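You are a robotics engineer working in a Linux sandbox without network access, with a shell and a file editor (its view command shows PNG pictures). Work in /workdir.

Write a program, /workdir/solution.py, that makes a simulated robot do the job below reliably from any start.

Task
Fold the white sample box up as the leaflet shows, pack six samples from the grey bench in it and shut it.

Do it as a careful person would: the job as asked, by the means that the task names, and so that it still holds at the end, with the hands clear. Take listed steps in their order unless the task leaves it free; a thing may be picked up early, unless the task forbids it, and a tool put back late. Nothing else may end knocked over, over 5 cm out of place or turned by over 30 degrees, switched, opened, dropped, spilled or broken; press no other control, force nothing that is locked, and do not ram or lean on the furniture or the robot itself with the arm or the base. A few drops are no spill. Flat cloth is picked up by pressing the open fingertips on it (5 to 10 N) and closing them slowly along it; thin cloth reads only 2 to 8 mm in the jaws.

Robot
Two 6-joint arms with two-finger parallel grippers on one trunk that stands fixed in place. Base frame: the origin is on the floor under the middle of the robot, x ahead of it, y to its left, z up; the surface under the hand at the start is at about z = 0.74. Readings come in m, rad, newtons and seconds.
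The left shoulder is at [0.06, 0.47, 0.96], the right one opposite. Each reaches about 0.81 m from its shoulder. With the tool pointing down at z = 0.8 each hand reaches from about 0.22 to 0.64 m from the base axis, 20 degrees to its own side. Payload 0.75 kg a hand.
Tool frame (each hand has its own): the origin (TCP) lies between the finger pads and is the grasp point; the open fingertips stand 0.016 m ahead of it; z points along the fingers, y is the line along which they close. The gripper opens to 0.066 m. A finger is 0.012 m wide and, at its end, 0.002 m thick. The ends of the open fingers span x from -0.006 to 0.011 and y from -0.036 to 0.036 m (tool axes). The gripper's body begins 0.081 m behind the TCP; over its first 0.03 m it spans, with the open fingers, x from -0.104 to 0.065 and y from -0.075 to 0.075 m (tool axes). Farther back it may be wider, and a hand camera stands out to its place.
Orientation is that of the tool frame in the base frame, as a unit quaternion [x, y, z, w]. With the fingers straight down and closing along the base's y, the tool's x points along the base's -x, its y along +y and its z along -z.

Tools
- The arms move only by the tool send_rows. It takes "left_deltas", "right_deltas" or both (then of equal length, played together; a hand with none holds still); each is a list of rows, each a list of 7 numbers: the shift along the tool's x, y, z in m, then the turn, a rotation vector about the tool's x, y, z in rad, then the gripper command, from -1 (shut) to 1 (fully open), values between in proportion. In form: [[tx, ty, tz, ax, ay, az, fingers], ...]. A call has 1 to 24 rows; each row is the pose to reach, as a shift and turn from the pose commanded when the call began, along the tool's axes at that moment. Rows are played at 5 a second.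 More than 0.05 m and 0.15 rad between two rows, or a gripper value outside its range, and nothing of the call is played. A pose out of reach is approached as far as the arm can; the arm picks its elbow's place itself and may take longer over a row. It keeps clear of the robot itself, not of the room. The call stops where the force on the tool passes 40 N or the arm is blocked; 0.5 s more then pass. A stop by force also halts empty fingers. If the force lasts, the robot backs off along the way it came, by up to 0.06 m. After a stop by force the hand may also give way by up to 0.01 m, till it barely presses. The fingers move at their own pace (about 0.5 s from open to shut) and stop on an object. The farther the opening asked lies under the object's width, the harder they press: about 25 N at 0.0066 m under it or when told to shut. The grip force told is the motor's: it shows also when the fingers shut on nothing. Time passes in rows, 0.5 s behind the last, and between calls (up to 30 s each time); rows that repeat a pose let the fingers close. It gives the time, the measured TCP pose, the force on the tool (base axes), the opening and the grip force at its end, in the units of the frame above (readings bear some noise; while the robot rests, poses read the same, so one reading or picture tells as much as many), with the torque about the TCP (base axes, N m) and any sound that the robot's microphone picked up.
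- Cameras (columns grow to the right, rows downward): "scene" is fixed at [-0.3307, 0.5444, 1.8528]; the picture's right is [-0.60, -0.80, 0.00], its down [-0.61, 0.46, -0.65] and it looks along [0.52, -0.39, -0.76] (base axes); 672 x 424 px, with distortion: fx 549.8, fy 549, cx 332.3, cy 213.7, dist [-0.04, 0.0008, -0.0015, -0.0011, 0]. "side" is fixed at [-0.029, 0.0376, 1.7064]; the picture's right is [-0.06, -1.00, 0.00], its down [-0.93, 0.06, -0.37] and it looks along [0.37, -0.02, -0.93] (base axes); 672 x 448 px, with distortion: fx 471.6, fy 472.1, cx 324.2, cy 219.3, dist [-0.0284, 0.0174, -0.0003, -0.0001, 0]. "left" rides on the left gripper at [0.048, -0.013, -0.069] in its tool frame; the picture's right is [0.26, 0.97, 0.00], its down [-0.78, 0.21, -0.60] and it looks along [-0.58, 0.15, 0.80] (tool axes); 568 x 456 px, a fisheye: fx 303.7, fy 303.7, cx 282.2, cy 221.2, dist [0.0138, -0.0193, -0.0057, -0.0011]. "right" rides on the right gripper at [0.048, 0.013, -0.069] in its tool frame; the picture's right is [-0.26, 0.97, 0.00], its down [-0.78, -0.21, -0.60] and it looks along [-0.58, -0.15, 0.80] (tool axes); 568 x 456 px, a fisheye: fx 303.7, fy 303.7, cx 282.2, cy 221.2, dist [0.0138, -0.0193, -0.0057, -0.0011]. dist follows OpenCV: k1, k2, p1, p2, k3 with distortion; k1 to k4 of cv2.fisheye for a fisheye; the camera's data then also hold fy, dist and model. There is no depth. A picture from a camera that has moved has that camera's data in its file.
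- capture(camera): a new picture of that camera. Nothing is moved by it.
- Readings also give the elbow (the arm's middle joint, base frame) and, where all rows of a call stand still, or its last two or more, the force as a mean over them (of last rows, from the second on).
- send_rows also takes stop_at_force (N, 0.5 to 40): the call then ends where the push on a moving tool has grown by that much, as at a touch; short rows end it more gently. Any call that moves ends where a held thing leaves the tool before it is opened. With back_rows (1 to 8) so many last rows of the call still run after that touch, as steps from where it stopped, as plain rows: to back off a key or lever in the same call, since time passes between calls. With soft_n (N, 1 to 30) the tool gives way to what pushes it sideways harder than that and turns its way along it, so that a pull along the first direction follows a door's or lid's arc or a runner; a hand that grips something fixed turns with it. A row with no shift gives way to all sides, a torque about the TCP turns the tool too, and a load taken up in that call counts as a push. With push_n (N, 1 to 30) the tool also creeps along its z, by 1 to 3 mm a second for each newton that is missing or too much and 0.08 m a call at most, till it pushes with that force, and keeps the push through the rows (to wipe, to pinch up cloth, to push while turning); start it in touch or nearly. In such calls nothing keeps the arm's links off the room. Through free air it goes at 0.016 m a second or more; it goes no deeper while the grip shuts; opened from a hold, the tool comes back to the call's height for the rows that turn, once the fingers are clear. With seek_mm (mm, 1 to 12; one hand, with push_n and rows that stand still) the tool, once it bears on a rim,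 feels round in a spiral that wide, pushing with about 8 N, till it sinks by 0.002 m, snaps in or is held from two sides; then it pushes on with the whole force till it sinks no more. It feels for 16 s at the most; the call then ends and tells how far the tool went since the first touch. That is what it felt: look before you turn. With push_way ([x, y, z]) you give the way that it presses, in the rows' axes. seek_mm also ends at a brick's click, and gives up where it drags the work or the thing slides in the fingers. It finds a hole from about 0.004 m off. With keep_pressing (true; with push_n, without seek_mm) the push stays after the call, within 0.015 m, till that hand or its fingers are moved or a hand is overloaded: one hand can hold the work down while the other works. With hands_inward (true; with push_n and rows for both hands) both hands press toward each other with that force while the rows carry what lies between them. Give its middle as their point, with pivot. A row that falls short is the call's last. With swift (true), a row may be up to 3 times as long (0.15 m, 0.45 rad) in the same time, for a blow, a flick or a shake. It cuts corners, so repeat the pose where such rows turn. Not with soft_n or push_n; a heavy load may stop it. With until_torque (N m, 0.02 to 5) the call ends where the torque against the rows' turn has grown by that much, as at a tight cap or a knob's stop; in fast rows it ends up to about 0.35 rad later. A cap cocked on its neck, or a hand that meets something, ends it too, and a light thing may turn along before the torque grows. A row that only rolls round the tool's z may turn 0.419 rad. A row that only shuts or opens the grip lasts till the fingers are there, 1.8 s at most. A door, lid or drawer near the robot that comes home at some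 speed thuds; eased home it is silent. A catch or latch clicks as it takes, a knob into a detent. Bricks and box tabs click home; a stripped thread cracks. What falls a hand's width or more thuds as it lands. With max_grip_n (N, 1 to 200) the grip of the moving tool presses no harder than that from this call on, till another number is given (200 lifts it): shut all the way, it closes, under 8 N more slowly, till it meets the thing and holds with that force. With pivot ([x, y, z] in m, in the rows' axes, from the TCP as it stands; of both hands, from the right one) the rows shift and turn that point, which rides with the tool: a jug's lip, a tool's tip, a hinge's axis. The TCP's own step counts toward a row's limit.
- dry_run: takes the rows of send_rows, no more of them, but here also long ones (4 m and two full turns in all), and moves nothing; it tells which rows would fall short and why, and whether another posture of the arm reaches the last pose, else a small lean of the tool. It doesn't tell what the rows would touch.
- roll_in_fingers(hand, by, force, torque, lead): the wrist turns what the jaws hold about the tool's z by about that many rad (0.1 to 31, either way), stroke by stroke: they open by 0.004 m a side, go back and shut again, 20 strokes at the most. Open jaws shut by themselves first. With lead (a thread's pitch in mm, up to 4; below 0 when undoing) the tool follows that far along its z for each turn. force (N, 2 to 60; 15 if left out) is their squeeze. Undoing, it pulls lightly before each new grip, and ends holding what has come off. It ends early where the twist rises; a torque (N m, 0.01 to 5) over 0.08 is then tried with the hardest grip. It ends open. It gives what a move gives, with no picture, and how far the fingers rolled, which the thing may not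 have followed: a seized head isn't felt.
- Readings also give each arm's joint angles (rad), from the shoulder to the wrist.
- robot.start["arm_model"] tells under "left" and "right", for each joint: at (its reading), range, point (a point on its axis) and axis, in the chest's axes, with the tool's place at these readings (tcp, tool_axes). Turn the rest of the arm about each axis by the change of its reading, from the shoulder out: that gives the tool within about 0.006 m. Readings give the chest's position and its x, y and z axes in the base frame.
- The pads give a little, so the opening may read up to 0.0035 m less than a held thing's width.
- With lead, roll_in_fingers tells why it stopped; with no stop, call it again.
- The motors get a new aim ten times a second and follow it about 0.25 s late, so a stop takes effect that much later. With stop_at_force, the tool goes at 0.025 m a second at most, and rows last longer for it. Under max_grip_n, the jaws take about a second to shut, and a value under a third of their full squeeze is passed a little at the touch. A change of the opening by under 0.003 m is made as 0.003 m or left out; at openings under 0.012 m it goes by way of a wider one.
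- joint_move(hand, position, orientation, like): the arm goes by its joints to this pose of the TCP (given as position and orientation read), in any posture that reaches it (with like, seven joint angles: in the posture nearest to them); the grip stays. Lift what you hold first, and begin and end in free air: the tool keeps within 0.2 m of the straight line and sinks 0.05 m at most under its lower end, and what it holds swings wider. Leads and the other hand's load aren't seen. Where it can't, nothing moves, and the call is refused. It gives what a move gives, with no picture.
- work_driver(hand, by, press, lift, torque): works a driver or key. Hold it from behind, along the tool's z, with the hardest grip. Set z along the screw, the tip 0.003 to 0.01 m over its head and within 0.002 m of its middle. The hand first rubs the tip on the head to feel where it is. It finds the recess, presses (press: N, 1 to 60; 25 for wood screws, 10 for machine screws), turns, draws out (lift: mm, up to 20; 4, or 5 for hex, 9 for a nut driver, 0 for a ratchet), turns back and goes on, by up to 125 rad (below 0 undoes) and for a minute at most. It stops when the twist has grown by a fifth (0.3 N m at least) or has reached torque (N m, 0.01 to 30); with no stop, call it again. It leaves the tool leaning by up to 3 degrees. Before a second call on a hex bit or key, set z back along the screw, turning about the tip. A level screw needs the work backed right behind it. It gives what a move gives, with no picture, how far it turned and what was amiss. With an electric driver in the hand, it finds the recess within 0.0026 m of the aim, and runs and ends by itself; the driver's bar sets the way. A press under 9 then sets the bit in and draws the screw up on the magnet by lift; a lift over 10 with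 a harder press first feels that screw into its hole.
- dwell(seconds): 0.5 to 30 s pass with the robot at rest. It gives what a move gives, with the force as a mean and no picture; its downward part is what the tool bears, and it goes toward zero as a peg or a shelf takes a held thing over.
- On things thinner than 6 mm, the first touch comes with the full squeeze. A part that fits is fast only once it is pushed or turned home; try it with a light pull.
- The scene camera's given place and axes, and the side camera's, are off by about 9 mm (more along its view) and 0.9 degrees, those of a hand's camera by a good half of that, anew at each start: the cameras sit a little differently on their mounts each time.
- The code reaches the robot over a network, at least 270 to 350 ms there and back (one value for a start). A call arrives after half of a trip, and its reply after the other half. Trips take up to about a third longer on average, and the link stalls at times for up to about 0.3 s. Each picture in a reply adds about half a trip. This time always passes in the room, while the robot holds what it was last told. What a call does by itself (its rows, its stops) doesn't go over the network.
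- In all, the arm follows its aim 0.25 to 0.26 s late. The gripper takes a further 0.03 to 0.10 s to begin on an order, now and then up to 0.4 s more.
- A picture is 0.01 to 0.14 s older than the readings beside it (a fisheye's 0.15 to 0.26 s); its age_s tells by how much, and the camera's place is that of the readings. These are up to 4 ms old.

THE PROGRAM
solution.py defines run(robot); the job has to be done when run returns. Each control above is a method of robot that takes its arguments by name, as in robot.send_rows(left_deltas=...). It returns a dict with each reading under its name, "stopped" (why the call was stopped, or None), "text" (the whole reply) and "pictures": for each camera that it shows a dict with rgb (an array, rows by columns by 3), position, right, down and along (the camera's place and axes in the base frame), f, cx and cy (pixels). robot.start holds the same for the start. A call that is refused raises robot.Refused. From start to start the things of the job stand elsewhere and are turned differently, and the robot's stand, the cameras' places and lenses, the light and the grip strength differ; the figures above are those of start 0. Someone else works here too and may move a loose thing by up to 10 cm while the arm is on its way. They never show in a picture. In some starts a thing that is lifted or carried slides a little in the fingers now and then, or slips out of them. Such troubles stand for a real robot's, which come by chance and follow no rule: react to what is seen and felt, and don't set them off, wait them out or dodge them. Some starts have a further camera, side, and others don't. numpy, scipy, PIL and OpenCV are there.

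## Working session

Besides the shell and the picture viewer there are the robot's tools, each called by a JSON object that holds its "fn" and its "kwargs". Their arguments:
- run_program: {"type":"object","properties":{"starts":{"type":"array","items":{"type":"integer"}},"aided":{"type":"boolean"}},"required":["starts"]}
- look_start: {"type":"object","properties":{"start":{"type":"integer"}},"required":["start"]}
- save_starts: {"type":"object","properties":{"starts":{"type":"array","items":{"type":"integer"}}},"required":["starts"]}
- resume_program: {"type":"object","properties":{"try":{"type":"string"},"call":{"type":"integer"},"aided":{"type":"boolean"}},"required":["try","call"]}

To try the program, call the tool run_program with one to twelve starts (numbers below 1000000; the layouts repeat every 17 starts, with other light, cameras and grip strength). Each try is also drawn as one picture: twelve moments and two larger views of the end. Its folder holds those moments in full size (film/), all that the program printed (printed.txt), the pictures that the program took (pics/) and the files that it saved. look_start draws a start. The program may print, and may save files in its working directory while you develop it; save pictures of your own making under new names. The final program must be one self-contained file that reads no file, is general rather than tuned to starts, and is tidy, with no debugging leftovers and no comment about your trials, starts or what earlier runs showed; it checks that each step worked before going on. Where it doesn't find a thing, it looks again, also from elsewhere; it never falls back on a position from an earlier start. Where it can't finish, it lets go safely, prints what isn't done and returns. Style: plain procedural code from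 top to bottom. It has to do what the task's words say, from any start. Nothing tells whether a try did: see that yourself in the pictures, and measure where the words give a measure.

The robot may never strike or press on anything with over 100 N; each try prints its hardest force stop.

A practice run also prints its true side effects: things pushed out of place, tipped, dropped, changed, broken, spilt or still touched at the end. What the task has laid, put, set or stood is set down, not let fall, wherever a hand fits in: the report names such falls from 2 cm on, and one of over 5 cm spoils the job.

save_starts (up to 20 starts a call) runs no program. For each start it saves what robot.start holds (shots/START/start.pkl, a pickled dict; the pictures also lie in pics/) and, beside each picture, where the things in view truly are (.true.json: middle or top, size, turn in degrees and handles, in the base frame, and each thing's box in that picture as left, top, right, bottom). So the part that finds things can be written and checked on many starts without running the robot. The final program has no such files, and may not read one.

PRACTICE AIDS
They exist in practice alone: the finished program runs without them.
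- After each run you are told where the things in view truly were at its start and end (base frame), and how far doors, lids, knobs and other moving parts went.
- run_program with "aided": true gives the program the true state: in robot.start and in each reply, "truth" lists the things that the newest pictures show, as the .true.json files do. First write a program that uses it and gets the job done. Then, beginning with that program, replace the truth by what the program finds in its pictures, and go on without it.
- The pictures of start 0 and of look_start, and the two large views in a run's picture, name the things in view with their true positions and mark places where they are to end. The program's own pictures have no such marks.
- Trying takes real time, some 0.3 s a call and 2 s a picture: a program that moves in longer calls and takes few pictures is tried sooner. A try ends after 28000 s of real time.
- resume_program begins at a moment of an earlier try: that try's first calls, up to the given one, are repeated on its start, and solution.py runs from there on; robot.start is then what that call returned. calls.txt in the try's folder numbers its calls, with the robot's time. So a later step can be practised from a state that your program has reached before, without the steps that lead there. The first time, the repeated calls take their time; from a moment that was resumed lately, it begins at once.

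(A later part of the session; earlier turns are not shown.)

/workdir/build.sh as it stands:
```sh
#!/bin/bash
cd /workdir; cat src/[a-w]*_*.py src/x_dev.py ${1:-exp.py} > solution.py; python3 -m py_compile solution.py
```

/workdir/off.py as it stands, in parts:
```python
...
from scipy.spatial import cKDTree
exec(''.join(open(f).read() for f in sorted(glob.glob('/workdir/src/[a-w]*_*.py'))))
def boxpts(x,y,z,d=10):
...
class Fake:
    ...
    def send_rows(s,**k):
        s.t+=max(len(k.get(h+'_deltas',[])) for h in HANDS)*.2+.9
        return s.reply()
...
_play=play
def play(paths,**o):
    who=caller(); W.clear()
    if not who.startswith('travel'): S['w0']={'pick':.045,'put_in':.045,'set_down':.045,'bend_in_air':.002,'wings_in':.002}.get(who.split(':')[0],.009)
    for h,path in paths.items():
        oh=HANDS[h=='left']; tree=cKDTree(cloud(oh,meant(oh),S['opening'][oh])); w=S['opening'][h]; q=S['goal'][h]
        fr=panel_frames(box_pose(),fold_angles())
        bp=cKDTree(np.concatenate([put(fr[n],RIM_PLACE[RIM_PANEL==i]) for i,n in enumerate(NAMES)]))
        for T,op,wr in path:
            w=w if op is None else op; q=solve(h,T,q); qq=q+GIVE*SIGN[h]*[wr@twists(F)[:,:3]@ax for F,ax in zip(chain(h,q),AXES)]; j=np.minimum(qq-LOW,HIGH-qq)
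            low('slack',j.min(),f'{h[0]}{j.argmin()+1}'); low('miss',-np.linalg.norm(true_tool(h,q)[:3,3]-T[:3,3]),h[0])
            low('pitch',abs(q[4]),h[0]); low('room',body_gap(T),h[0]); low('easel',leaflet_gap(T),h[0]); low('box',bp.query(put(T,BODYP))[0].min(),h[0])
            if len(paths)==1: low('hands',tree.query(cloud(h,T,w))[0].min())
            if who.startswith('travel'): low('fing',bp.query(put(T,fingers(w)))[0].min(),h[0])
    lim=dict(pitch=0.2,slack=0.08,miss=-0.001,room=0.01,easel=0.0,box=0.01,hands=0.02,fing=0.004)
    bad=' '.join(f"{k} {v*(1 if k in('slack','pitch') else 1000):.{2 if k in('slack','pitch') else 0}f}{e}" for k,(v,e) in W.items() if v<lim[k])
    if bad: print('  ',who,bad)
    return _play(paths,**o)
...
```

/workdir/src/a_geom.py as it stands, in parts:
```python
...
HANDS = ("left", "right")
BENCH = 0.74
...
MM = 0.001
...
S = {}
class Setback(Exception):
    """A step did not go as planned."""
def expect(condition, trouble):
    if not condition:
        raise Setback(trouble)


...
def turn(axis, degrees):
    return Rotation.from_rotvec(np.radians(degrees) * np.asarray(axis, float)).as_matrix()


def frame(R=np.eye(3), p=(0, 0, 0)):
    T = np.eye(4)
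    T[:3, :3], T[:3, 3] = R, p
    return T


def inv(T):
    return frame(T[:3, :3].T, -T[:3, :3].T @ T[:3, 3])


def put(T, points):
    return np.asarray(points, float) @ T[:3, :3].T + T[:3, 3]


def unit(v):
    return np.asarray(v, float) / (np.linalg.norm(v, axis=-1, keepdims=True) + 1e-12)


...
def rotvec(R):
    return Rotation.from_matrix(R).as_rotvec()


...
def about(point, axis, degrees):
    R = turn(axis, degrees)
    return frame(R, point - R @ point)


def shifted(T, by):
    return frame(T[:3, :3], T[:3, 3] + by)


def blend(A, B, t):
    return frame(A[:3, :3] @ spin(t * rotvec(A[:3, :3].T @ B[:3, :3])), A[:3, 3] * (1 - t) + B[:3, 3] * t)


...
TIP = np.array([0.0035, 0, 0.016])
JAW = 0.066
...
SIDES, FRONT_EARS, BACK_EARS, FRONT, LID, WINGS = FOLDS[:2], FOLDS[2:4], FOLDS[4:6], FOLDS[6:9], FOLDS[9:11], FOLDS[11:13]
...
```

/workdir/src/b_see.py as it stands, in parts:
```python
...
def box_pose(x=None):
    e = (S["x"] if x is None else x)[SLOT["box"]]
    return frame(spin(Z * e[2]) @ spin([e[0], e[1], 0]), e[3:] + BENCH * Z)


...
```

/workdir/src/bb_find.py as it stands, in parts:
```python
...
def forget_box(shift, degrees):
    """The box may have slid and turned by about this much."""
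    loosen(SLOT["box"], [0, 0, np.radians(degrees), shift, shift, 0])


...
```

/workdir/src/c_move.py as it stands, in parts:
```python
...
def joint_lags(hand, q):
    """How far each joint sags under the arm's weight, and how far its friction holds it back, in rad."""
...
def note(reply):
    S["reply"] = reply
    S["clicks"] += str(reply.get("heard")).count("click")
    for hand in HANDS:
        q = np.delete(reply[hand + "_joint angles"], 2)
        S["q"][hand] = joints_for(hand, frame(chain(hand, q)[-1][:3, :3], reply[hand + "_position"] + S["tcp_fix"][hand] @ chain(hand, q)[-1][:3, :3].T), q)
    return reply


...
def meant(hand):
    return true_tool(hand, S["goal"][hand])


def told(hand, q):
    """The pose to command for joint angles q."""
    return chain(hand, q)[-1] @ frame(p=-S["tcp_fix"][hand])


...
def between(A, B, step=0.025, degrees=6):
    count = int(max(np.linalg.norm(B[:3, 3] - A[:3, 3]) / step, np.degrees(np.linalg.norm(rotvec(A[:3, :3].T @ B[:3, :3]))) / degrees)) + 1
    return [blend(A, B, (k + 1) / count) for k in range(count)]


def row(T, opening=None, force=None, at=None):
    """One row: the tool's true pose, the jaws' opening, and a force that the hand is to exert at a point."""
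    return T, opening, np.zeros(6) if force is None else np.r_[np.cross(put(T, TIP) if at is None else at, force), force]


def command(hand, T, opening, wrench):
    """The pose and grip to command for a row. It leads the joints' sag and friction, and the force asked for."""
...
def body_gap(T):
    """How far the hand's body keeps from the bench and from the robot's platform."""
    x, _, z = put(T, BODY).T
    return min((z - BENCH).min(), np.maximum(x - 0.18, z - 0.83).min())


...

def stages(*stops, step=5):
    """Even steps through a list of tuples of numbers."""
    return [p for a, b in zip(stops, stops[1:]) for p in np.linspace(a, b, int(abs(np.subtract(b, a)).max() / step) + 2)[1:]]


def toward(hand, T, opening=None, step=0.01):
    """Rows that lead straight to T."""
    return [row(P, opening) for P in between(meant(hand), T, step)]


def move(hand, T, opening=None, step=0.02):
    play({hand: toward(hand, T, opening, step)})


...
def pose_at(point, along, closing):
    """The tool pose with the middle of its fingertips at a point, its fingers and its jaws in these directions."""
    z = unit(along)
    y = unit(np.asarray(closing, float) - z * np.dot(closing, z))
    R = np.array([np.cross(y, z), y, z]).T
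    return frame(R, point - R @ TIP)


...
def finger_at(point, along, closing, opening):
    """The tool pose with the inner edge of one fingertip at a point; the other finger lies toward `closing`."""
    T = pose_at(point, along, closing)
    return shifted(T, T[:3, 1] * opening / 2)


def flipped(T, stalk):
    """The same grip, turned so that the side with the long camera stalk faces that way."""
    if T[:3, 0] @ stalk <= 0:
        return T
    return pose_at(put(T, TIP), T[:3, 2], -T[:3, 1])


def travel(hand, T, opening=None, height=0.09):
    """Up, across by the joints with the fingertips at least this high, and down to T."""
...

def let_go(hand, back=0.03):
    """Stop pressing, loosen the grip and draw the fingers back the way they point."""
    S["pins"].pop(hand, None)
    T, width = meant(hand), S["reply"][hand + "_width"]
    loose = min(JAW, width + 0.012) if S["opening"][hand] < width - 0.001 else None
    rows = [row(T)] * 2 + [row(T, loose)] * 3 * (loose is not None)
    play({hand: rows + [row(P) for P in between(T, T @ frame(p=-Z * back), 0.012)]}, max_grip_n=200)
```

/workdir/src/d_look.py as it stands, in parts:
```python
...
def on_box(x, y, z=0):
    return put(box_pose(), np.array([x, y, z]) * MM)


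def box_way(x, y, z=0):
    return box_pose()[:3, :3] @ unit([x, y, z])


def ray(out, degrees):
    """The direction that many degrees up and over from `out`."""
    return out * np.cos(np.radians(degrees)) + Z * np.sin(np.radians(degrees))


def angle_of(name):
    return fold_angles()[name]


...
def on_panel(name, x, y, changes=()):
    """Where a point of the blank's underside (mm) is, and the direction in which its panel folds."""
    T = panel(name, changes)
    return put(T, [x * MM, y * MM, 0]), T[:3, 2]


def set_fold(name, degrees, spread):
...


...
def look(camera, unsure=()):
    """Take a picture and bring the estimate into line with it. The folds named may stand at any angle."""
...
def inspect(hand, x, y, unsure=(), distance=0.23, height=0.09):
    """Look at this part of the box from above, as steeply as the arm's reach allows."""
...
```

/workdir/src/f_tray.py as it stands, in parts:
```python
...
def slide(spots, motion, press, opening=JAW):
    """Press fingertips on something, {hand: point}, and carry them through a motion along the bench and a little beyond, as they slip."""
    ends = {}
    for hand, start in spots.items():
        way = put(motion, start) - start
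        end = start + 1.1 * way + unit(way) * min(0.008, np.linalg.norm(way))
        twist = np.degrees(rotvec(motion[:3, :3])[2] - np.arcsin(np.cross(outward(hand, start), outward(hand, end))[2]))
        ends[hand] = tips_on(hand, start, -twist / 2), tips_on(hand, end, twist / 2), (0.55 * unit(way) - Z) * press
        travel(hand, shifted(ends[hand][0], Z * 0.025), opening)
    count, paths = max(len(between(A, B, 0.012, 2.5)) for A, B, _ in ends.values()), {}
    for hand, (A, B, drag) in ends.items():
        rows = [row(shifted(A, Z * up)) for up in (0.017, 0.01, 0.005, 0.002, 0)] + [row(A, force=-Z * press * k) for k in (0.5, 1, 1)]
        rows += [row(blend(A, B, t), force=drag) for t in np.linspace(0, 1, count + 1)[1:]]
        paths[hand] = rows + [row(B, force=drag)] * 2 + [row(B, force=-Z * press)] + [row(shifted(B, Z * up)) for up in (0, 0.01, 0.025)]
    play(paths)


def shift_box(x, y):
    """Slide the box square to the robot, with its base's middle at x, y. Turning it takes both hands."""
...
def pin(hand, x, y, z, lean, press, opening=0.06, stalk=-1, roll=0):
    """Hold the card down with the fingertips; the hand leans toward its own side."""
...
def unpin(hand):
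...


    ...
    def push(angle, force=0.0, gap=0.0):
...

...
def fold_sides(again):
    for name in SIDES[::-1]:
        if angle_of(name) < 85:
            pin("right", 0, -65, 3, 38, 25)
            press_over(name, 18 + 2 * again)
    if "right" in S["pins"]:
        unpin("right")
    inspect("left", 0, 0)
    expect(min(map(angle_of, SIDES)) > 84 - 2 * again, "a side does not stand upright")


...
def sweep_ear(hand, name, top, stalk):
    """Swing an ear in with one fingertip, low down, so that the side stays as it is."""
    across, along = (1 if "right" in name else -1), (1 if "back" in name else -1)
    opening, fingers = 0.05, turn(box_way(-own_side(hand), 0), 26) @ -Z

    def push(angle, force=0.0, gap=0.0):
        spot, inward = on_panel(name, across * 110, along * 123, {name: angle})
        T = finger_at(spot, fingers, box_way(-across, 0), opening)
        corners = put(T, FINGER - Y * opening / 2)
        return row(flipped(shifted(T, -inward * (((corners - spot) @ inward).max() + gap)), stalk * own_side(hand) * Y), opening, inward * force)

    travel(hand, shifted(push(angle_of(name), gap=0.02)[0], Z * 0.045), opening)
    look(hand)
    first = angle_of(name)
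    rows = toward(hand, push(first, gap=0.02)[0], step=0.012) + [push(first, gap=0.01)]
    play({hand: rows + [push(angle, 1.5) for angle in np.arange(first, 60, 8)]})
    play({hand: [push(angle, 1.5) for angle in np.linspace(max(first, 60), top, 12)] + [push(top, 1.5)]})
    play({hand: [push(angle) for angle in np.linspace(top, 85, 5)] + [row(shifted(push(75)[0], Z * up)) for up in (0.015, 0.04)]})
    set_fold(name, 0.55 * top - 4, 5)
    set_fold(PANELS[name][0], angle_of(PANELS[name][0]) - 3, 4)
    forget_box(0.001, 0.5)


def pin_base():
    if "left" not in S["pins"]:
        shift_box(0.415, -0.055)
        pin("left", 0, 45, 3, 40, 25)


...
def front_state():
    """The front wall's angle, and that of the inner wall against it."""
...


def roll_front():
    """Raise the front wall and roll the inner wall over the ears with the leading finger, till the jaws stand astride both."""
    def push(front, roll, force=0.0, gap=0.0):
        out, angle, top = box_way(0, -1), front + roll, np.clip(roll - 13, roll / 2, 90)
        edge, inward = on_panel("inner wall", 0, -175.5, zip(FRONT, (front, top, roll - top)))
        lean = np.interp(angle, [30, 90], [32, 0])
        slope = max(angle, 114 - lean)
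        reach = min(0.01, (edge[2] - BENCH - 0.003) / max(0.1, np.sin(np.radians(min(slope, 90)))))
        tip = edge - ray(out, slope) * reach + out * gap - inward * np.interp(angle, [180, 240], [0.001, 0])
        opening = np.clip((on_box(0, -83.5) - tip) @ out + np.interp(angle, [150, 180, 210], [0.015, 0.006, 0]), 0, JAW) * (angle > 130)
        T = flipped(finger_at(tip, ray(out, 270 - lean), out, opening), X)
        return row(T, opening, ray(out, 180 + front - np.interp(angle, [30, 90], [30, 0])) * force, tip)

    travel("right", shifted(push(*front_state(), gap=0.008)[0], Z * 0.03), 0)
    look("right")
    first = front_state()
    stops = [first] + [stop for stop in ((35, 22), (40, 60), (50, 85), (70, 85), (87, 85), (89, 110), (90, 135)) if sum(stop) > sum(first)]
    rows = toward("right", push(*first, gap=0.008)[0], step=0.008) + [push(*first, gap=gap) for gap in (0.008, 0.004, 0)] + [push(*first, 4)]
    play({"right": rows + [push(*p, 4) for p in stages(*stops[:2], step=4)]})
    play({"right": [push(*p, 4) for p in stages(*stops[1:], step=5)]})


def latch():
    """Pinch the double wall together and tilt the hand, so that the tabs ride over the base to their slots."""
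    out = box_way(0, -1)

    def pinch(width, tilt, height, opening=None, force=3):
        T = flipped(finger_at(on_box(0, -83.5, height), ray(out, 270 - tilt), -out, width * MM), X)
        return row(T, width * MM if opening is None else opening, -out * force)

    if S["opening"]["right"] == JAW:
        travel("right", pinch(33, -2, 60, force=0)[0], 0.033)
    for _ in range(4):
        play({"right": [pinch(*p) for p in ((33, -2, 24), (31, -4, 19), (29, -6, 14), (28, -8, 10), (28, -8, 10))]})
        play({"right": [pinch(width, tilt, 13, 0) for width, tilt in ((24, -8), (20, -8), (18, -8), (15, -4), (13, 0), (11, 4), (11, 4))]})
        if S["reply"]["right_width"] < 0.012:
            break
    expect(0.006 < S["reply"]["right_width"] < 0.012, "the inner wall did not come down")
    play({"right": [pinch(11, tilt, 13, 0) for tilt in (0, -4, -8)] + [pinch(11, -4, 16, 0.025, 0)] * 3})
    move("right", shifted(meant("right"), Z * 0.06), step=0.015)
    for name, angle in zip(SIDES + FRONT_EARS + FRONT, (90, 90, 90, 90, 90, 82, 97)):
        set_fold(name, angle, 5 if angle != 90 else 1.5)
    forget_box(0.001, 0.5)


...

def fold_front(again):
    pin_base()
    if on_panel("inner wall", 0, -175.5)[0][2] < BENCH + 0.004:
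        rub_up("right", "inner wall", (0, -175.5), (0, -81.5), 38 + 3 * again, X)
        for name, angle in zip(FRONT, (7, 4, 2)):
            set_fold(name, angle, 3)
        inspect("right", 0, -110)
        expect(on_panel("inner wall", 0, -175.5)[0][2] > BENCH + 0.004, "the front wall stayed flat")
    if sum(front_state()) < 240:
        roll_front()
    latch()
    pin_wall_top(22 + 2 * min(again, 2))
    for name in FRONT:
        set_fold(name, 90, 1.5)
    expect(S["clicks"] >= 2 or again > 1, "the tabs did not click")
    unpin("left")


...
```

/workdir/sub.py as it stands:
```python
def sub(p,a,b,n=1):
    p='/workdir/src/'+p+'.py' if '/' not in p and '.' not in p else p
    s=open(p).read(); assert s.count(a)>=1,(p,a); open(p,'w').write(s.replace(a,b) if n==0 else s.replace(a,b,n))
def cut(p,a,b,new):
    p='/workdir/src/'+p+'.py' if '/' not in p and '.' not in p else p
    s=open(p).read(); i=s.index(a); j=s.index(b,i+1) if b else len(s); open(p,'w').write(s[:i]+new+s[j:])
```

```bash
cd /workdir && cat > tmp/e1.py <<'EOF'
import sys; sys.path.insert(0,'/workdir')
from sub import *
cut('c_move','def play(paths','def stages','''def send(steps, **options):
    """Send the first of these steps, {hand: (pose, grip)}, as rows. Gives the reply and the step that each row leads to."""
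    rows, leads, last = {hand: [] for hand in steps[0]}, [], dict(S["aim"])
    for k, step in enumerate(steps):
        parts = max(len(between(last[hand], aim, 0.048, 8.4)) for hand, (aim, _) in step.items())
        if len(leads) + parts > 24:
            break
        for hand, (aim, grip) in step.items():
            deltas = [inv(S["aim"][hand]) @ blend(last[hand], aim, (i + 1) / parts) for i in range(parts)]
            rows[hand] += [[*D[:3, 3].tolist(), *rotvec(D[:3, :3]).tolist(), float(grip)] for D in deltas]
            last[hand] = aim
        leads += [k] * parts
    expect(leads, "an arm would have to swing too far at once")
    reply = note(S["robot"].send_rows(**{hand + "_deltas": rows[hand] for hand in rows}, **options))
    S["aim"] = last
    return reply, leads


def play(paths, **options):
    """Play rows, {hand: [row, ...]}, while a hand that pins keeps pressing."""
    expect(all(body_gap(T) > min(0.004, body_gap(meant(hand)) - 0.002) for hand in paths for T, _, _ in paths[hand]), "a hand would come too low")
    steps = [dict(S["pins"], **{hand: command(hand, *path[min(k, len(path) - 1)]) for hand, path in paths.items()})
             for k in range(max(len(path) for path in paths.values()))]
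    while steps:
        reply, leads = send(steps, **options)
        done = leads[-1] + 1
        if reply["stopped"] or any("out of reach" in key for key in reply):
            for hand in HANDS if reply["stopped"] else paths:
                S["aim"][hand] = told(hand, S["q"][hand] - joint_lags(hand, S["q"][hand])[0])
                S["adrift"].add(hand)
            if "left the tool" not in str(reply["stopped"]):
                for hand in set(HANDS) - set(S["pins"]) | set(paths):
                    S["goal"][hand], S["strain"][hand] = S["q"][hand], np.zeros(6)
                raise Setback(reply["stopped"] or "a pose was out of reach")
            done = leads[max(0, int(re.search(r"row (\\d+)", reply["text"]).group(1)) - 2)]
        steps = steps[done:]


''')
cut('c_move','def let_go',None,'''def let_go(hand, back=0.03):
    """Stop pressing, open the jaws and draw the fingers back the way they point."""
    pressed = S["pins"].pop(hand, None) and S["opening"][hand] > S["reply"][hand + "_width"] - 0.003
    T, loose = meant(hand), min(JAW, S["reply"][hand + "_width"] + 0.02)
    rows = [row(T)] * 2 + [row(T, loose)] * 3 * (not pressed)
    play({hand: rows + [row(P) for P in between(T, T @ frame(p=-Z * back), 0.012)]}, max_grip_n=200)
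''')
sub('h_run','''    for hand in HANDS:
        let_go(hand''','''    for hand in sorted(HANDS, key=lambda hand: hand in S["pins"]):
        let_go(hand''')
sub('f_tray','end = start + 1.1 * way + unit(way) * min(0.008, np.linalg.norm(way))','end = start + way + (0.1 * way + unit(way) * min(0.008, np.linalg.norm(way))) * (len(spots) - 0.85)')
# ears
sub('f_tray','opening, fingers = 0.05, turn','opening, fingers = 0.062, turn')
sub('f_tray','''    travel(hand, shifted(push(angle_of(name), gap=0.02)[0], Z * 0.045), opening)''','''    travel(hand, shifted(push(angle_of(name), gap=0.01)[0], -fingers * 0.05), opening)''')
sub('f_tray','''    rows = toward(hand, push(first, gap=0.02)[0], step=0.012) + [push(first, gap=0.01)]''','''    move(hand, shifted(push(first, gap=0.01)[0], -fingers * 0.045))
    rows = toward(hand, push(first, gap=0.01)[0], step=0.012) + [push(first, gap=0.005)]''')
sub('f_tray','pin("left", 0, 45, 3, 40, 25)','pin("left", 0, 35, 3, 40, 22)')
# front
sub('f_tray','''def roll_front():''','''def start_front(top):
    """Tip the tray up about the front crease by its near side, which leaves the front wall raised a little."""
    def grip():
        return flipped(pose_at(on_box(-96.5, 25, 24), turn(box_way(-1, 0), 38) @ -Z, box_way(1, 0)), -Y)

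    pin("right", 0, -78, 3, 35, 22, 0)
    unpin("left")
    travel("left", grip() @ frame(p=-Z * 0.045), 0.036)
    look("left")
    T = grip()
    play({"left": toward("left", T) + [row(T)] + [row(T, 0)] * 4})
    expect(0.0008 < S["reply"]["left_width"] < 0.005, "I missed the near side")
    tipped = [row(about(on_box(0, -81.5, 1.5), box_way(1, 0), angle) @ T, 0, Z * min(2, angle / 5)) for angle in np.linspace(0, top, 14)]
    play({"left": tipped + tipped[-1:] * 4})
    play({"left": tipped[::-1]})
    let_go("left", 0.045)
    set_fold("front wall", 0.45 * (top - 13), 4)
    forget_box(0.003, 1)
    unpin("right")


def roll_front():''')
sub('f_tray','np.interp(angle, [150, 180, 210], [0.015, 0.006, 0])','np.interp(angle, [150, 200, 222], [0.016, 0.013, 0.002])')
cut('f_tray','    if S["opening"]["right"] == JAW:','    expect(0.006 < S["reply"]["right_width"] < 0.012, "the inner','''    if S["opening"]["right"] == JAW:
        travel("right", pinch(36, -2, 60, force=0)[0], 0.036)
    for _ in range(4):
        play({"right": [pinch(*p) for p in ((36, -2, 24), (36, -4, 19), (36, -6, 14), (36, -8, 10), (36, -8, 9), (36, -8, 9))]})
        play({"right": [pinch(width, tilt, height, 0, 0) for width, tilt, height in ((30, -8, 9), (22, -8, 8), (18, -8, 8), (15, -4, 9), (13, 0, 10), (11, 4, 11), (11, 4, 11))]})
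        if S["reply"]["right_width"] < 0.012:
            break
''')
cut('f_tray','    def pinch(width','    if S["opening"]["right"] == JAW:','''    def pinch(width, tilt, height, opening=None, force=6):
        T = flipped(finger_at(on_box(0, -83.5, height), ray(out, 270 - tilt), -out, width * MM), X)
        return row(T, width * MM if opening is None else opening, -Z * force)

''')
sub('f_tray','[pinch(11, tilt, 13, 0) for tilt in (0, -4, -8)]','[pinch(11, tilt, 11, 0, 0) for tilt in (0, -4, -8)]')
cut('f_tray','def fold_front(again)','    if sum(front_state())','''def fold_front(again):
    pin_base()
    if on_panel("inner wall", 0, -175.5)[0][2] < BENCH + 0.006:
        start_front(40 + 3 * again)
        pin_base()
        inspect("right", 0, -110)
        expect(on_panel("inner wall", 0, -175.5)[0][2] > BENCH + 0.006, "the front wall stayed flat")
''')
sub('f_tray','''    if "left" not in S["pins"]:
        shift_box(0.415, -0.055)
''','''    if "left" not in S["pins"]:
        if min(map(angle_of, FRONT_EARS)) < 60 or len(between(box_pose(), frame(p=[0.415, -0.055, BENCH]), 0.025, 8)) > 1:
            shift_box(0.415, -0.055)
''')
EOF
python3 tmp/e1.py && sed -i 's/{.pick.:.045,/{"start_front":.002,&/; s/{"start_front":.002,{/{"start_front":.002,/' off.py && python3 off.py 7 raise_lid 2>&1 | tail -30
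```

```text
7 survey 28s
7 clear_bench 118s
7 start_sides 216s
   press_over:16<fold_sides:4 slack 0.05l2
   travel:14<press_over:12 hands 11
7 fold_sides 287s
   sweep_ear:17<fold_front_ears:4 hands 12
   sweep_ear:18<fold_front_ears:4 hands 12
   sweep_ear:17<fold_front_ears:4 hands 12
   sweep_ear:18<fold_front_ears:4 hands 12
7 fold_front_ears 349s
   start_front:13<fold_front:3 slack -0.01l2 miss -8l hands 20
   start_front:14<fold_front:3 slack -0.01l2 miss -8l hands 20
   roll_front:19<fold_front:8 hands 12
   latch:11<fold_front:9 hands 14
   latch:17<fold_front:9 hands 13
7 fold_front 422s
7 fold_back_ears 462s
```

```bash
cd /workdir && cat > tmp/e1.py <<'EOF'
import sys; sys.path.insert(0,'/workdir')
from sub import *
sub('f_tray','pin("left", 0, 35, 3, 40, 22)','pin("left", 0, 45, 3, 40, 23)')
sub('f_tray','0.415, -0.055','0.415, -0.03',0)
sub('f_tray','turn(box_way(-1, 0), 38) @ -Z, box_way(1, 0)), -Y)','turn(box_way(-1, 0), 42) @ -Z, box_way(1, 0)), -Y)')
sub('f_tray','''    tipped = [row(about(on_box(0, -81.5, 1.5), box_way(1, 0), angle) @ T, 0, Z * min(2, angle / 5)) for angle in np.linspace(0, top, 14)]''',
'''    tipped = [row(about(on_box(0, -81.5, 1.5), box_way(1, 0), angle) @ about(put(T, TIP), box_way(1, 0), -0.2 * angle) @ T, 0, Z * min(2, angle / 5))
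              for angle in np.linspace(0, top, 14)]''')
sub('f_tray','pin("right", 0, -65, 3, 38, 25)','pin("right", 0, -68, 3, 42, 24)')
EOF
python3 tmp/e1.py && python3 off.py 7 2>&1 | tail -32
```

```text
7 survey 28s
7 clear_bench 118s
7 start_sides 216s
   press_over:16<fold_sides:4 slack 0.05l2
   travel:14<press_over:12 hands 20
7 fold_sides 287s
7 fold_front_ears 349s
   start_front:10<fold_front:3 box 8l
   start_front:14<fold_front:3 box 8l
   start_front:15<fold_front:3 box 8l
   let_go:5<start_front:16 box 8l
   latch:11<fold_front:9 hands 19
7 fold_front 422s
7 fold_back_ears 463s
7 raise_lid 498s
   travel:14<bend_in_air:7 easel -2l
   bend_in_air:10<bend_lid_flaps:7 easel -6l
   bend_in_air:12<bend_lid_flaps:7 easel -1l
7 bend_lid_flaps 568s
7 pack 712s
   lean_lid:5<shut:2 box 10l
7 shut 809s
```

```bash
cd /workdir && sed -i 's/0.415, -0.03/0.41, -0.03/g; s/on_box(-96.5, 25, 24), turn(box_way(-1, 0), 42)/on_box(-96.5, 20, 24), turn(box_way(-1, 0), 40)/' src/f_tray.py && python3 off.py 7 raise_lid 2>&1 | grep "^ " ; ./build.sh
```

```text
   press_over:16<fold_sides:4 slack 0.05l2
   travel:14<press_over:12 hands 20
   start_front:10<fold_front:3 box 8l
   start_front:14<fold_front:3 box 8l
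   start_front:15<fold_front:3 box 8l
   let_go:5<start_front:16 box 8l
   latch:11<fold_front:9 hands 19
```

{"fn": "run_program", "kwargs": {"starts": [2,13,5,9], "aided": true}}

```text
start 2: the program ran to its end; ended at 1078 s after 481 calls; force stops 0; side effects: none; picture: runs/067_start2/film.png
truly, at the start (base frame, m): white sample box middle [0.465, 0.236, 0.741], turned 31.0 degrees; sample middle [0.601, -0.061, 0.749], turned -93.0 degrees; white sample box inside top [0.464, 0.238, 0.743], turned 31.0 degrees; sample middle [0.499, -0.082, 0.749], turned -85.0 degrees; sample middle [0.413, -0.07, 0.749], turned -60.0 degrees; sample middle [0.527, -0.165, 0.749], turned -94.0 degrees; sample middle [0.531, 0.02, 0.749], turned -68.0 degrees; sample middle [0.394, 0.012, 0.749], turned -81.0 degrees; white sample box left side middle [0.363, 0.175, 0.741], turned to 0.0 degrees (shut 90.0, open 0.0); white sample box left front ear middle [0.417, 0.084, 0.741], turned to -0.0 degrees (shut 90.0, open 0.0); white sample box left back ear middle [0.31, 0.265, 0.741], turned to 0.0 degrees (shut 90.0, open 0.0); white sample box front wall middle [0.518, 0.147, 0.741], turned to -0.0 degrees (shut 90.0, open 0.0); white sample box back wall middle [0.412, 0.326, 0.741], turned to -0.0 degrees (shut 90.0, open 0.0); white sample box wall top middle [0.532, 0.125, 0.741], turned to -0.0 degrees (shut 90.0, open 0.0); white sample box inner wall middle [0.545, 0.103, 0.741], turned to 0.0 degrees (shut 90.0, open 0.0); white sample box left lid wing middle [0.266, 0.358, 0.741], turned to 0.0 degrees (shut 90.0, open 0.0)
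truly, at the end (base frame, m): white sample box middle [0.404, -0.131, 0.741], turned -8.0 degrees; sample middle [0.397, -0.162, 0.752], turned 173.0 degrees; white sample box inside top [0.404, -0.129, 0.743], turned -8.0 degrees; sample middle [0.343, -0.153, 0.752], turned 172.0 degrees; sample middle [0.407, -0.095, 0.752], turned 173.0 degrees; sample middle [0.452, -0.169, 0.752], turned 171.0 degrees; sample middle [0.351, -0.086, 0.752], turned 173.0 degrees; sample middle [0.461, -0.104, 0.752], turned 170.0 degrees; white sample box wall top middle [0.393, -0.209, 0.787], turned to 90.1 degrees (shut 90.0, open 0.0); white sample box front wall middle [0.393, -0.212, 0.764], turned to 89.3 degrees (shut 90.0, open 0.0); white sample box left front ear middle [0.326, -0.199, 0.764], turned to 89.6 degrees (shut 90.0, open 0.0); white sample box inner wall middle [0.394, -0.205, 0.764], turned to 89.0 degrees (shut 90.0, open 0.0); white sample box lid flap middle [0.394, -0.201, 0.762], turned to 88.4 degrees (shut 90.0, open 0.0); white sample box right front ear middle [0.461, -0.218, 0.764], turned to 89.6 degrees (shut 90.0, open 0.0); white sample box lid middle [0.405, -0.126, 0.783], turned to 92.0 degrees (shut 90.0, open 0.0); white sample box left lid wing middle [0.313, -0.115, 0.766], turned to 87.6 degrees (shut 90.0, open 0.0)
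truly, parts that move: white sample box left side turns from 90 (shut) to 0 (open) degrees: 0 at the start, 0 to 161.2 on the way, 89.4 at the end; white sample box left front ear turns from 90 (shut) to 0 (open) degrees: -0 at the start, -78.9 to 149 on the way, 89.6 at the end; white sample box left back ear turns from 90 (shut) to 0 (open) degrees: 0 at the start, -78.9 to 167.8 on the way, 90 at the end; white sample box front wall turns from 90 (shut) to 0 (open) degrees: -0 at the start, -0 to 90.8 on the way, 89.3 at the end; white sample box back wall turns from 90 (shut) to 0 (open) degrees: -0 at the start, -1.3 to 90.5 on the way, 90.5 at the end; white sample box wall top turns from 90 (shut) to 0 (open) degrees: -0 at the start, -0 to 98 on the way, 90.1 at the end; white sample box inner wall turns from 90 (shut) to 0 (open) degrees: 0 at the start, 0 to 109.5 on the way, 89 at the end; white sample box left lid wing turns from 90 (shut) to 0 (open) degrees: 0 at the start, 0 to 100.3 on the way, 87.6 at the end
43 survey ok (1 fixes)
197 clear_bench ok
331 start_sides ok (1 fixes)
409 fold_sides ok
478 fold_front_ears ok
563 fold_front ok
610 fold_back_ears ok
648 raise_lid ok
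731 bend_lid_flaps ok
963 pack ok
1068 shut ok (1 fixes)
The box is folded, packed and shut.

start 13: the program ran to its end; ended at 723 s after 348 calls; force stops 2, the hardest at 40 N; side effects: sample box is still touched; sample box inner is still touched; picture: runs/067_start13/film.png
truly, at the start (base frame, m): white sample box middle [0.498, 0.181, 0.741], turned 14.0 degrees; sample middle [0.417, -0.224, 0.749], turned -72.0 degrees; white sample box inside top [0.498, 0.183, 0.743], turned 14.0 degrees; sample middle [0.524, -0.204, 0.749], turned -96.0 degrees; sample middle [0.604, -0.223, 0.749], turned -89.0 degrees; sample middle [0.404, -0.106, 0.749], turned -66.0 degrees; sample middle [0.507, -0.094, 0.749], turned -88.0 degrees; sample middle [0.586, -0.095, 0.749], turned -61.0 degrees; white sample box left front ear middle [0.409, 0.049, 0.741], turned to -0.0 degrees (shut 90.0, open 0.0); white sample box left side middle [0.383, 0.152, 0.741], turned to 0.0 degrees (shut 90.0, open 0.0); white sample box inner wall middle [0.536, 0.03, 0.741], turned to 0.0 degrees (shut 90.0, open 0.0); white sample box left back ear middle [0.358, 0.253, 0.741], turned to 0.0 degrees (shut 90.0, open 0.0); white sample box wall top middle [0.53, 0.055, 0.741], turned to -0.0 degrees (shut 90.0, open 0.0); white sample box front wall middle [0.524, 0.08, 0.741], turned to -0.0 degrees (shut 90.0, open 0.0); white sample box left lid wing middle [0.342, 0.355, 0.741], turned to 0.0 degrees (shut 90.0, open 0.0); white sample box back wall middle [0.473, 0.282, 0.741], turned to -0.0 degrees (shut 90.0, open 0.0)
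truly, at the end (base frame, m): white sample box middle [0.413, -0.034, 0.741], turned 0.0 degrees; sample middle [0.589, -0.374, 0.749], turned -177.0 degrees; white sample box inside top [0.413, -0.032, 0.743], turned 0.0 degrees; sample middle [0.509, -0.373, 0.749], turned 179.0 degrees; sample middle [0.428, -0.377, 0.749], turned -179.0 degrees; sample middle [0.351, -0.377, 0.749], turned 179.0 degrees; sample middle [0.59, -0.296, 0.749], turned -179.0 degrees; sample middle [0.51, -0.295, 0.749], turned 180.0 degrees; white sample box inner wall middle [0.414, -0.122, 0.785], turned to 62.6 degrees (shut 90.0, open 0.0); white sample box wall top middle [0.414, -0.145, 0.778], turned to 60.8 degrees (shut 90.0, open 0.0); white sample box front wall middle [0.414, -0.131, 0.758], turned to 47.3 degrees (shut 90.0, open 0.0); white sample box back wall middle [0.412, 0.07, 0.742], turned to 0.1 degrees (shut 90.0, open 0.0); white sample box right front ear middle [0.482, -0.113, 0.764], turned to 87.4 degrees (shut 90.0, open 0.0); white sample box left front ear middle [0.346, -0.114, 0.764], turned to 87.4 degrees (shut 90.0, open 0.0); white sample box right side middle [0.51, -0.033, 0.764], turned to 90.4 degrees (shut 90.0, open 0.0); white sample box left side middle [0.317, -0.035, 0.764], turned to 90.4 degrees (shut 90.0, open 0.0)
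truly, parts that move: white sample box left front ear turns from 90 (shut) to 0 (open) degrees: -0 at the start, -78.9 to 151.4 on the way, 87.4 at the end; white sample box left side turns from 90 (shut) to 0 (open) degrees: 0 at the start, 0 to 161 on the way, 90.4 at the end; white sample box inner wall turns from 90 (shut) to 0 (open) degrees: 0 at the start, 0 to 133.2 on the way, 62.6 at the end; white sample box left back ear turns from 90 (shut) to 0 (open) degrees: 0 at the start, -78.9 to 0.9 on the way, -43.4 at the end; white sample box wall top turns from 90 (shut) to 0 (open) degrees: -0 at the start, -0 to 97.8 on the way, 60.8 at the end; white sample box front wall turns from 90 (shut) to 0 (open) degrees: -0 at the start, -0 to 90.6 on the way, 47.3 at the end; white sample box left lid wing turns from 90 (shut) to 0 (open) degrees: 0 at the start, 0 to 1.4 on the way, 1.3 at the end; white sample box back wall turns from 90 (shut) to 0 (open) degrees: -0 at the start, -1.3 to 13.2 on the way, 0.1 at the end
42 survey ok (1 fixes)
202 clear_bench ok
289 start_sides SETBACK the near side stayed flat
Setback: the near side stayed flat
400 start_sides ok (3 fixes)
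476 fold_sides ok (2 fixes)
545 fold_front_ears ok
628 fold_front SETBACK the inner wall did not come down
Setback: the inner wall did not come down
673 fold_front SETBACK stopped in row 16 (right hand): the force on the tool passed its limit at 40 N (the readin
Setback: stopped in row 16 (right hand): the force on the tool passed its limit at 40 N (the readings are from after the stop); the commanded pose is now the measured one
723 fold_front SETBACK stopped in row 16 (right hand): the force on the tool passed its limit at 40 N (the readin

start 5: the program ran to its end; ended at 1103 s after 534 calls; force stops 0; side effects: timber walnut was dropped, not set down; sample was let fall 5 cm into its place; picture: runs/067_start5/film.png
truly, at the start (base frame, m): white sample box middle [0.485, 0.177, 0.741], turned -28.0 degrees; sample middle [0.575, -0.146, 0.749], turned -74.0 degrees; white sample box inside top [0.486, 0.179, 0.743], turned -28.0 degrees; sample middle [0.577, -0.066, 0.749], turned -85.0 degrees; sample middle [0.363, -0.187, 0.749], turned -101.0 degrees; sample middle [0.473, -0.185, 0.749], turned -94.0 degrees; sample middle [0.48, -0.095, 0.749], turned -84.0 degrees; sample middle [0.323, -0.021, 0.749], turned -84.0 degrees; white sample box left front ear middle [0.33, 0.14, 0.741], turned to -0.0 degrees (shut 90.0, open 0.0); white sample box inner wall middle [0.411, 0.04, 0.741], turned to 0.0 degrees (shut 90.0, open 0.0); white sample box wall top middle [0.423, 0.063, 0.741], turned to -0.0 degrees (shut 90.0, open 0.0); white sample box front wall middle [0.436, 0.086, 0.741], turned to -0.0 degrees (shut 90.0, open 0.0); white sample box left side middle [0.381, 0.234, 0.741], turned to 0.0 degrees (shut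 90.0, open 0.0); white sample box right front ear middle [0.539, 0.027, 0.741], turned to -0.0 degrees (shut 90.0, open 0.0); white sample box left back ear middle [0.43, 0.325, 0.741], turned to 0.0 degrees (shut 90.0, open 0.0)
truly, at the end (base frame, m): white sample box middle [0.405, -0.116, 0.741], turned -9.0 degrees; sample middle [0.567, -0.352, 0.749], turned -158.0 degrees; white sample box inside top [0.405, -0.114, 0.743], turned -9.0 degrees; sample middle [0.348, -0.137, 0.752], turned 171.0 degrees; sample middle [0.409, -0.081, 0.752], turned 170.0 degrees; sample middle [0.452, -0.155, 0.752], turned 170.0 degrees; sample middle [0.355, -0.072, 0.752], turned -10.0 degrees; sample middle [0.463, -0.089, 0.752], turned 170.0 degrees; white sample box wall top middle [0.392, -0.193, 0.787], turned to 90.4 degrees (shut 90.0, open 0.0); white sample box front wall middle [0.392, -0.196, 0.764], turned to 89.3 degrees (shut 90.0, open 0.0); white sample box left side middle [0.309, -0.1, 0.764], turned to 89.1 degrees (shut 90.0, open 0.0); white sample box inner wall middle [0.393, -0.189, 0.764], turned to 88.7 degrees (shut 90.0, open 0.0); white sample box lid flap middle [0.445, 0.128, 0.868], turned to 56.2 degrees (shut 90.0, open 0.0); white sample box left back ear middle [0.347, -0.026, 0.764], turned to 88.2 degrees (shut 90.0, open 0.0); white sample box right side middle [0.5, -0.131, 0.764], turned to 89.3 degrees (shut 90.0, open 0.0); white sample box left lid wing middle [0.332, 0.077, 0.821], turned to 48.5 degrees (shut 90.0, open 0.0)
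truly, parts that move: white sample box left front ear turns from 90 (shut) to 0 (open) degrees: -0 at the start, -78.9 to 147.3 on the way, 89.6 at the end; white sample box inner wall turns from 90 (shut) to 0 (open) degrees: 0 at the start, 0 to 109.7 on the way, 88.7 at the end; white sample box wall top turns from 90 (shut) to 0 (open) degrees: -0 at the start, -0 to 97.9 on the way, 90.4 at the end; white sample box front wall turns from 90 (shut) to 0 (open) degrees: -0 at the start, -0 to 90 on the way, 89.3 at the end; white sample box left side turns from 90 (shut) to 0 (open) degrees: 0 at the start, 0 to 161.2 on the way, 89.1 at the end; white sample box right front ear turns from 90 (shut) to 0 (open) degrees: -0 at the start, -78.9 to 148.9 on the way, 89.6 at the end; white sample box left back ear turns from 90 (shut) to 0 (open) degrees: 0 at the start, -78.9 to 166.9 on the way, 88.2 at the end; white sample box back wall turns from 90 (shut) to 0 (open) degrees: -0 at the start, -1.3 to 34 on the way, 33.5 at the end
42 survey ok
156 clear_bench ok
266 start_sides SETBACK the near side stayed flat
Setback: the near side stayed flat
376 start_sides ok (1 fixes)
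453 fold_sides ok
521 fold_front_ears ok
604 fold_front ok (1 fixes)
649 fold_back_ears ok
686 raise_lid ok
769 bend_lid_flaps ok
981 pack SETBACK I see 6 samples on the bench, not 1
Setback: I see 6 samples on the bench, not 1
1042 pack SETBACK I see 6 samples on the bench, not 1
Setback: I see 6 samples on the bench, not 1
1102 pack SETBACK I see 6 samples on the bench, not 1

start 9: the program ran to its end; ended at 717 s after 337 calls; force stops 2, the hardest at 40 N; side effects: sample box is still touched; sample box inner is still touched; picture: runs/067_start9/film.png
truly, at the start (base frame, m): white sample box middle [0.435, 0.215, 0.741], turned 20.0 degrees; sample middle [0.372, -0.027, 0.749], turned -63.0 degrees; white sample box inside top [0.435, 0.217, 0.743], turned 20.0 degrees; sample middle [0.554, -0.133, 0.749], turned -95.0 degrees; sample middle [0.555, -0.009, 0.749], turned -72.0 degrees; sample middle [0.475, -0.125, 0.749], turned -81.0 degrees; sample middle [0.378, -0.109, 0.749], turned -84.0 degrees; sample middle [0.476, -0.05, 0.749], turned -93.0 degrees; white sample box left side middle [0.323, 0.175, 0.741], turned to 0.0 degrees (shut 90.0, open 0.0); white sample box left front ear middle [0.359, 0.074, 0.741], turned to -0.0 degrees (shut 90.0, open 0.0); white sample box left back ear middle [0.288, 0.273, 0.741], turned to 0.0 degrees (shut 90.0, open 0.0); white sample box front wall middle [0.47, 0.117, 0.741], turned to -0.0 degrees (shut 90.0, open 0.0); white sample box wall top middle [0.479, 0.092, 0.741], turned to -0.0 degrees (shut 90.0, open 0.0); white sample box inner wall middle [0.487, 0.068, 0.741], turned to 0.0 degrees (shut 90.0, open 0.0); white sample box back wall middle [0.4, 0.313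, 0.741], turned to -0.0 degrees (shut 90.0, open 0.0); white sample box left lid wing middle [0.263, 0.373, 0.741], turned to 0.0 degrees (shut 90.0, open 0.0)
truly, at the end (base frame, m): white sample box middle [0.411, -0.035, 0.741], turned -1.0 degrees; sample middle [0.585, -0.381, 0.749], turned 179.0 degrees; white sample box inside top [0.411, -0.033, 0.743], turned -1.0 degrees; sample middle [0.504, -0.383, 0.749], turned 178.0 degrees; sample middle [0.424, -0.38, 0.749], turned 179.0 degrees; sample middle [0.346, -0.377, 0.749], turned 177.0 degrees; sample middle [0.585, -0.302, 0.749], turned -179.0 degrees; sample middle [0.504, -0.299, 0.749], turned 180.0 degrees; white sample box inner wall middle [0.409, -0.122, 0.785], turned to 52.1 degrees (shut 90.0, open 0.0); white sample box wall top middle [0.408, -0.146, 0.777], turned to 70.2 degrees (shut 90.0, open 0.0); white sample box front wall middle [0.409, -0.132, 0.758], turned to 46.6 degrees (shut 90.0, open 0.0); white sample box back wall middle [0.413, 0.07, 0.742], turned to 0.0 degrees (shut 90.0, open 0.0); white sample box right front ear middle [0.477, -0.116, 0.764], turned to 87.3 degrees (shut 90.0, open 0.0); white sample box left front ear middle [0.341, -0.113, 0.764], turned to 87.3 degrees (shut 90.0, open 0.0); white sample box left side middle [0.315, -0.032, 0.764], turned to 90.4 degrees (shut 90.0, open 0.0); white sample box right side middle [0.507, -0.037, 0.764], turned to 90.4 degrees (shut 90.0, open 0.0)
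truly, parts that move: white sample box left side turns from 90 (shut) to 0 (open) degrees: 0 at the start, 0 to 161.2 on the way, 90.4 at the end; white sample box left front ear turns from 90 (shut) to 0 (open) degrees: -0 at the start, -78.9 to 146.8 on the way, 87.3 at the end; white sample box left back ear turns from 90 (shut) to 0 (open) degrees: 0 at the start, -78.9 to 1 on the way, -43.7 at the end; white sample box front wall turns from 90 (shut) to 0 (open) degrees: -0 at the start, -0 to 90.8 on the way, 46.6 at the end; white sample box wall top turns from 90 (shut) to 0 (open) degrees: -0 at the start, -0.3 to 97.8 on the way, 70.2 at the end; white sample box inner wall turns from 90 (shut) to 0 (open) degrees: 0 at the start, -0.2 to 105.2 on the way, 52.1 at the end; white sample box back wall turns from 90 (shut) to 0 (open) degrees: -0 at the start, -1.2 to 14.9 on the way, 0 at the end; white sample box left lid wing turns from 90 (shut) to 0 (open) degrees: 0 at the start, 0 to 1.3 on the way, 1 at the end
41 survey ok
176 clear_bench ok
285 start_sides SETBACK the near side stayed flat
Setback: the near side stayed flat
393 start_sides ok (1 fixes)
470 fold_sides ok (1 fixes)
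538 fold_front_ears ok
622 fold_front SETBACK the inner wall did not come down
Setback: the inner wall did not come down
667 fold_front SETBACK stopped in row 16 (right hand): the force on the tool passed its limit at 40 N (the readin
Setback: stopped in row 16 (right hand): the force on the tool passed its limit at 40 N (the readings are from after the stop); the commanded pose is now the measured one
717 fold_front SETBACK stopped in row 12 (right hand): the force on the tool passed its limit at 40 N (the readin
```

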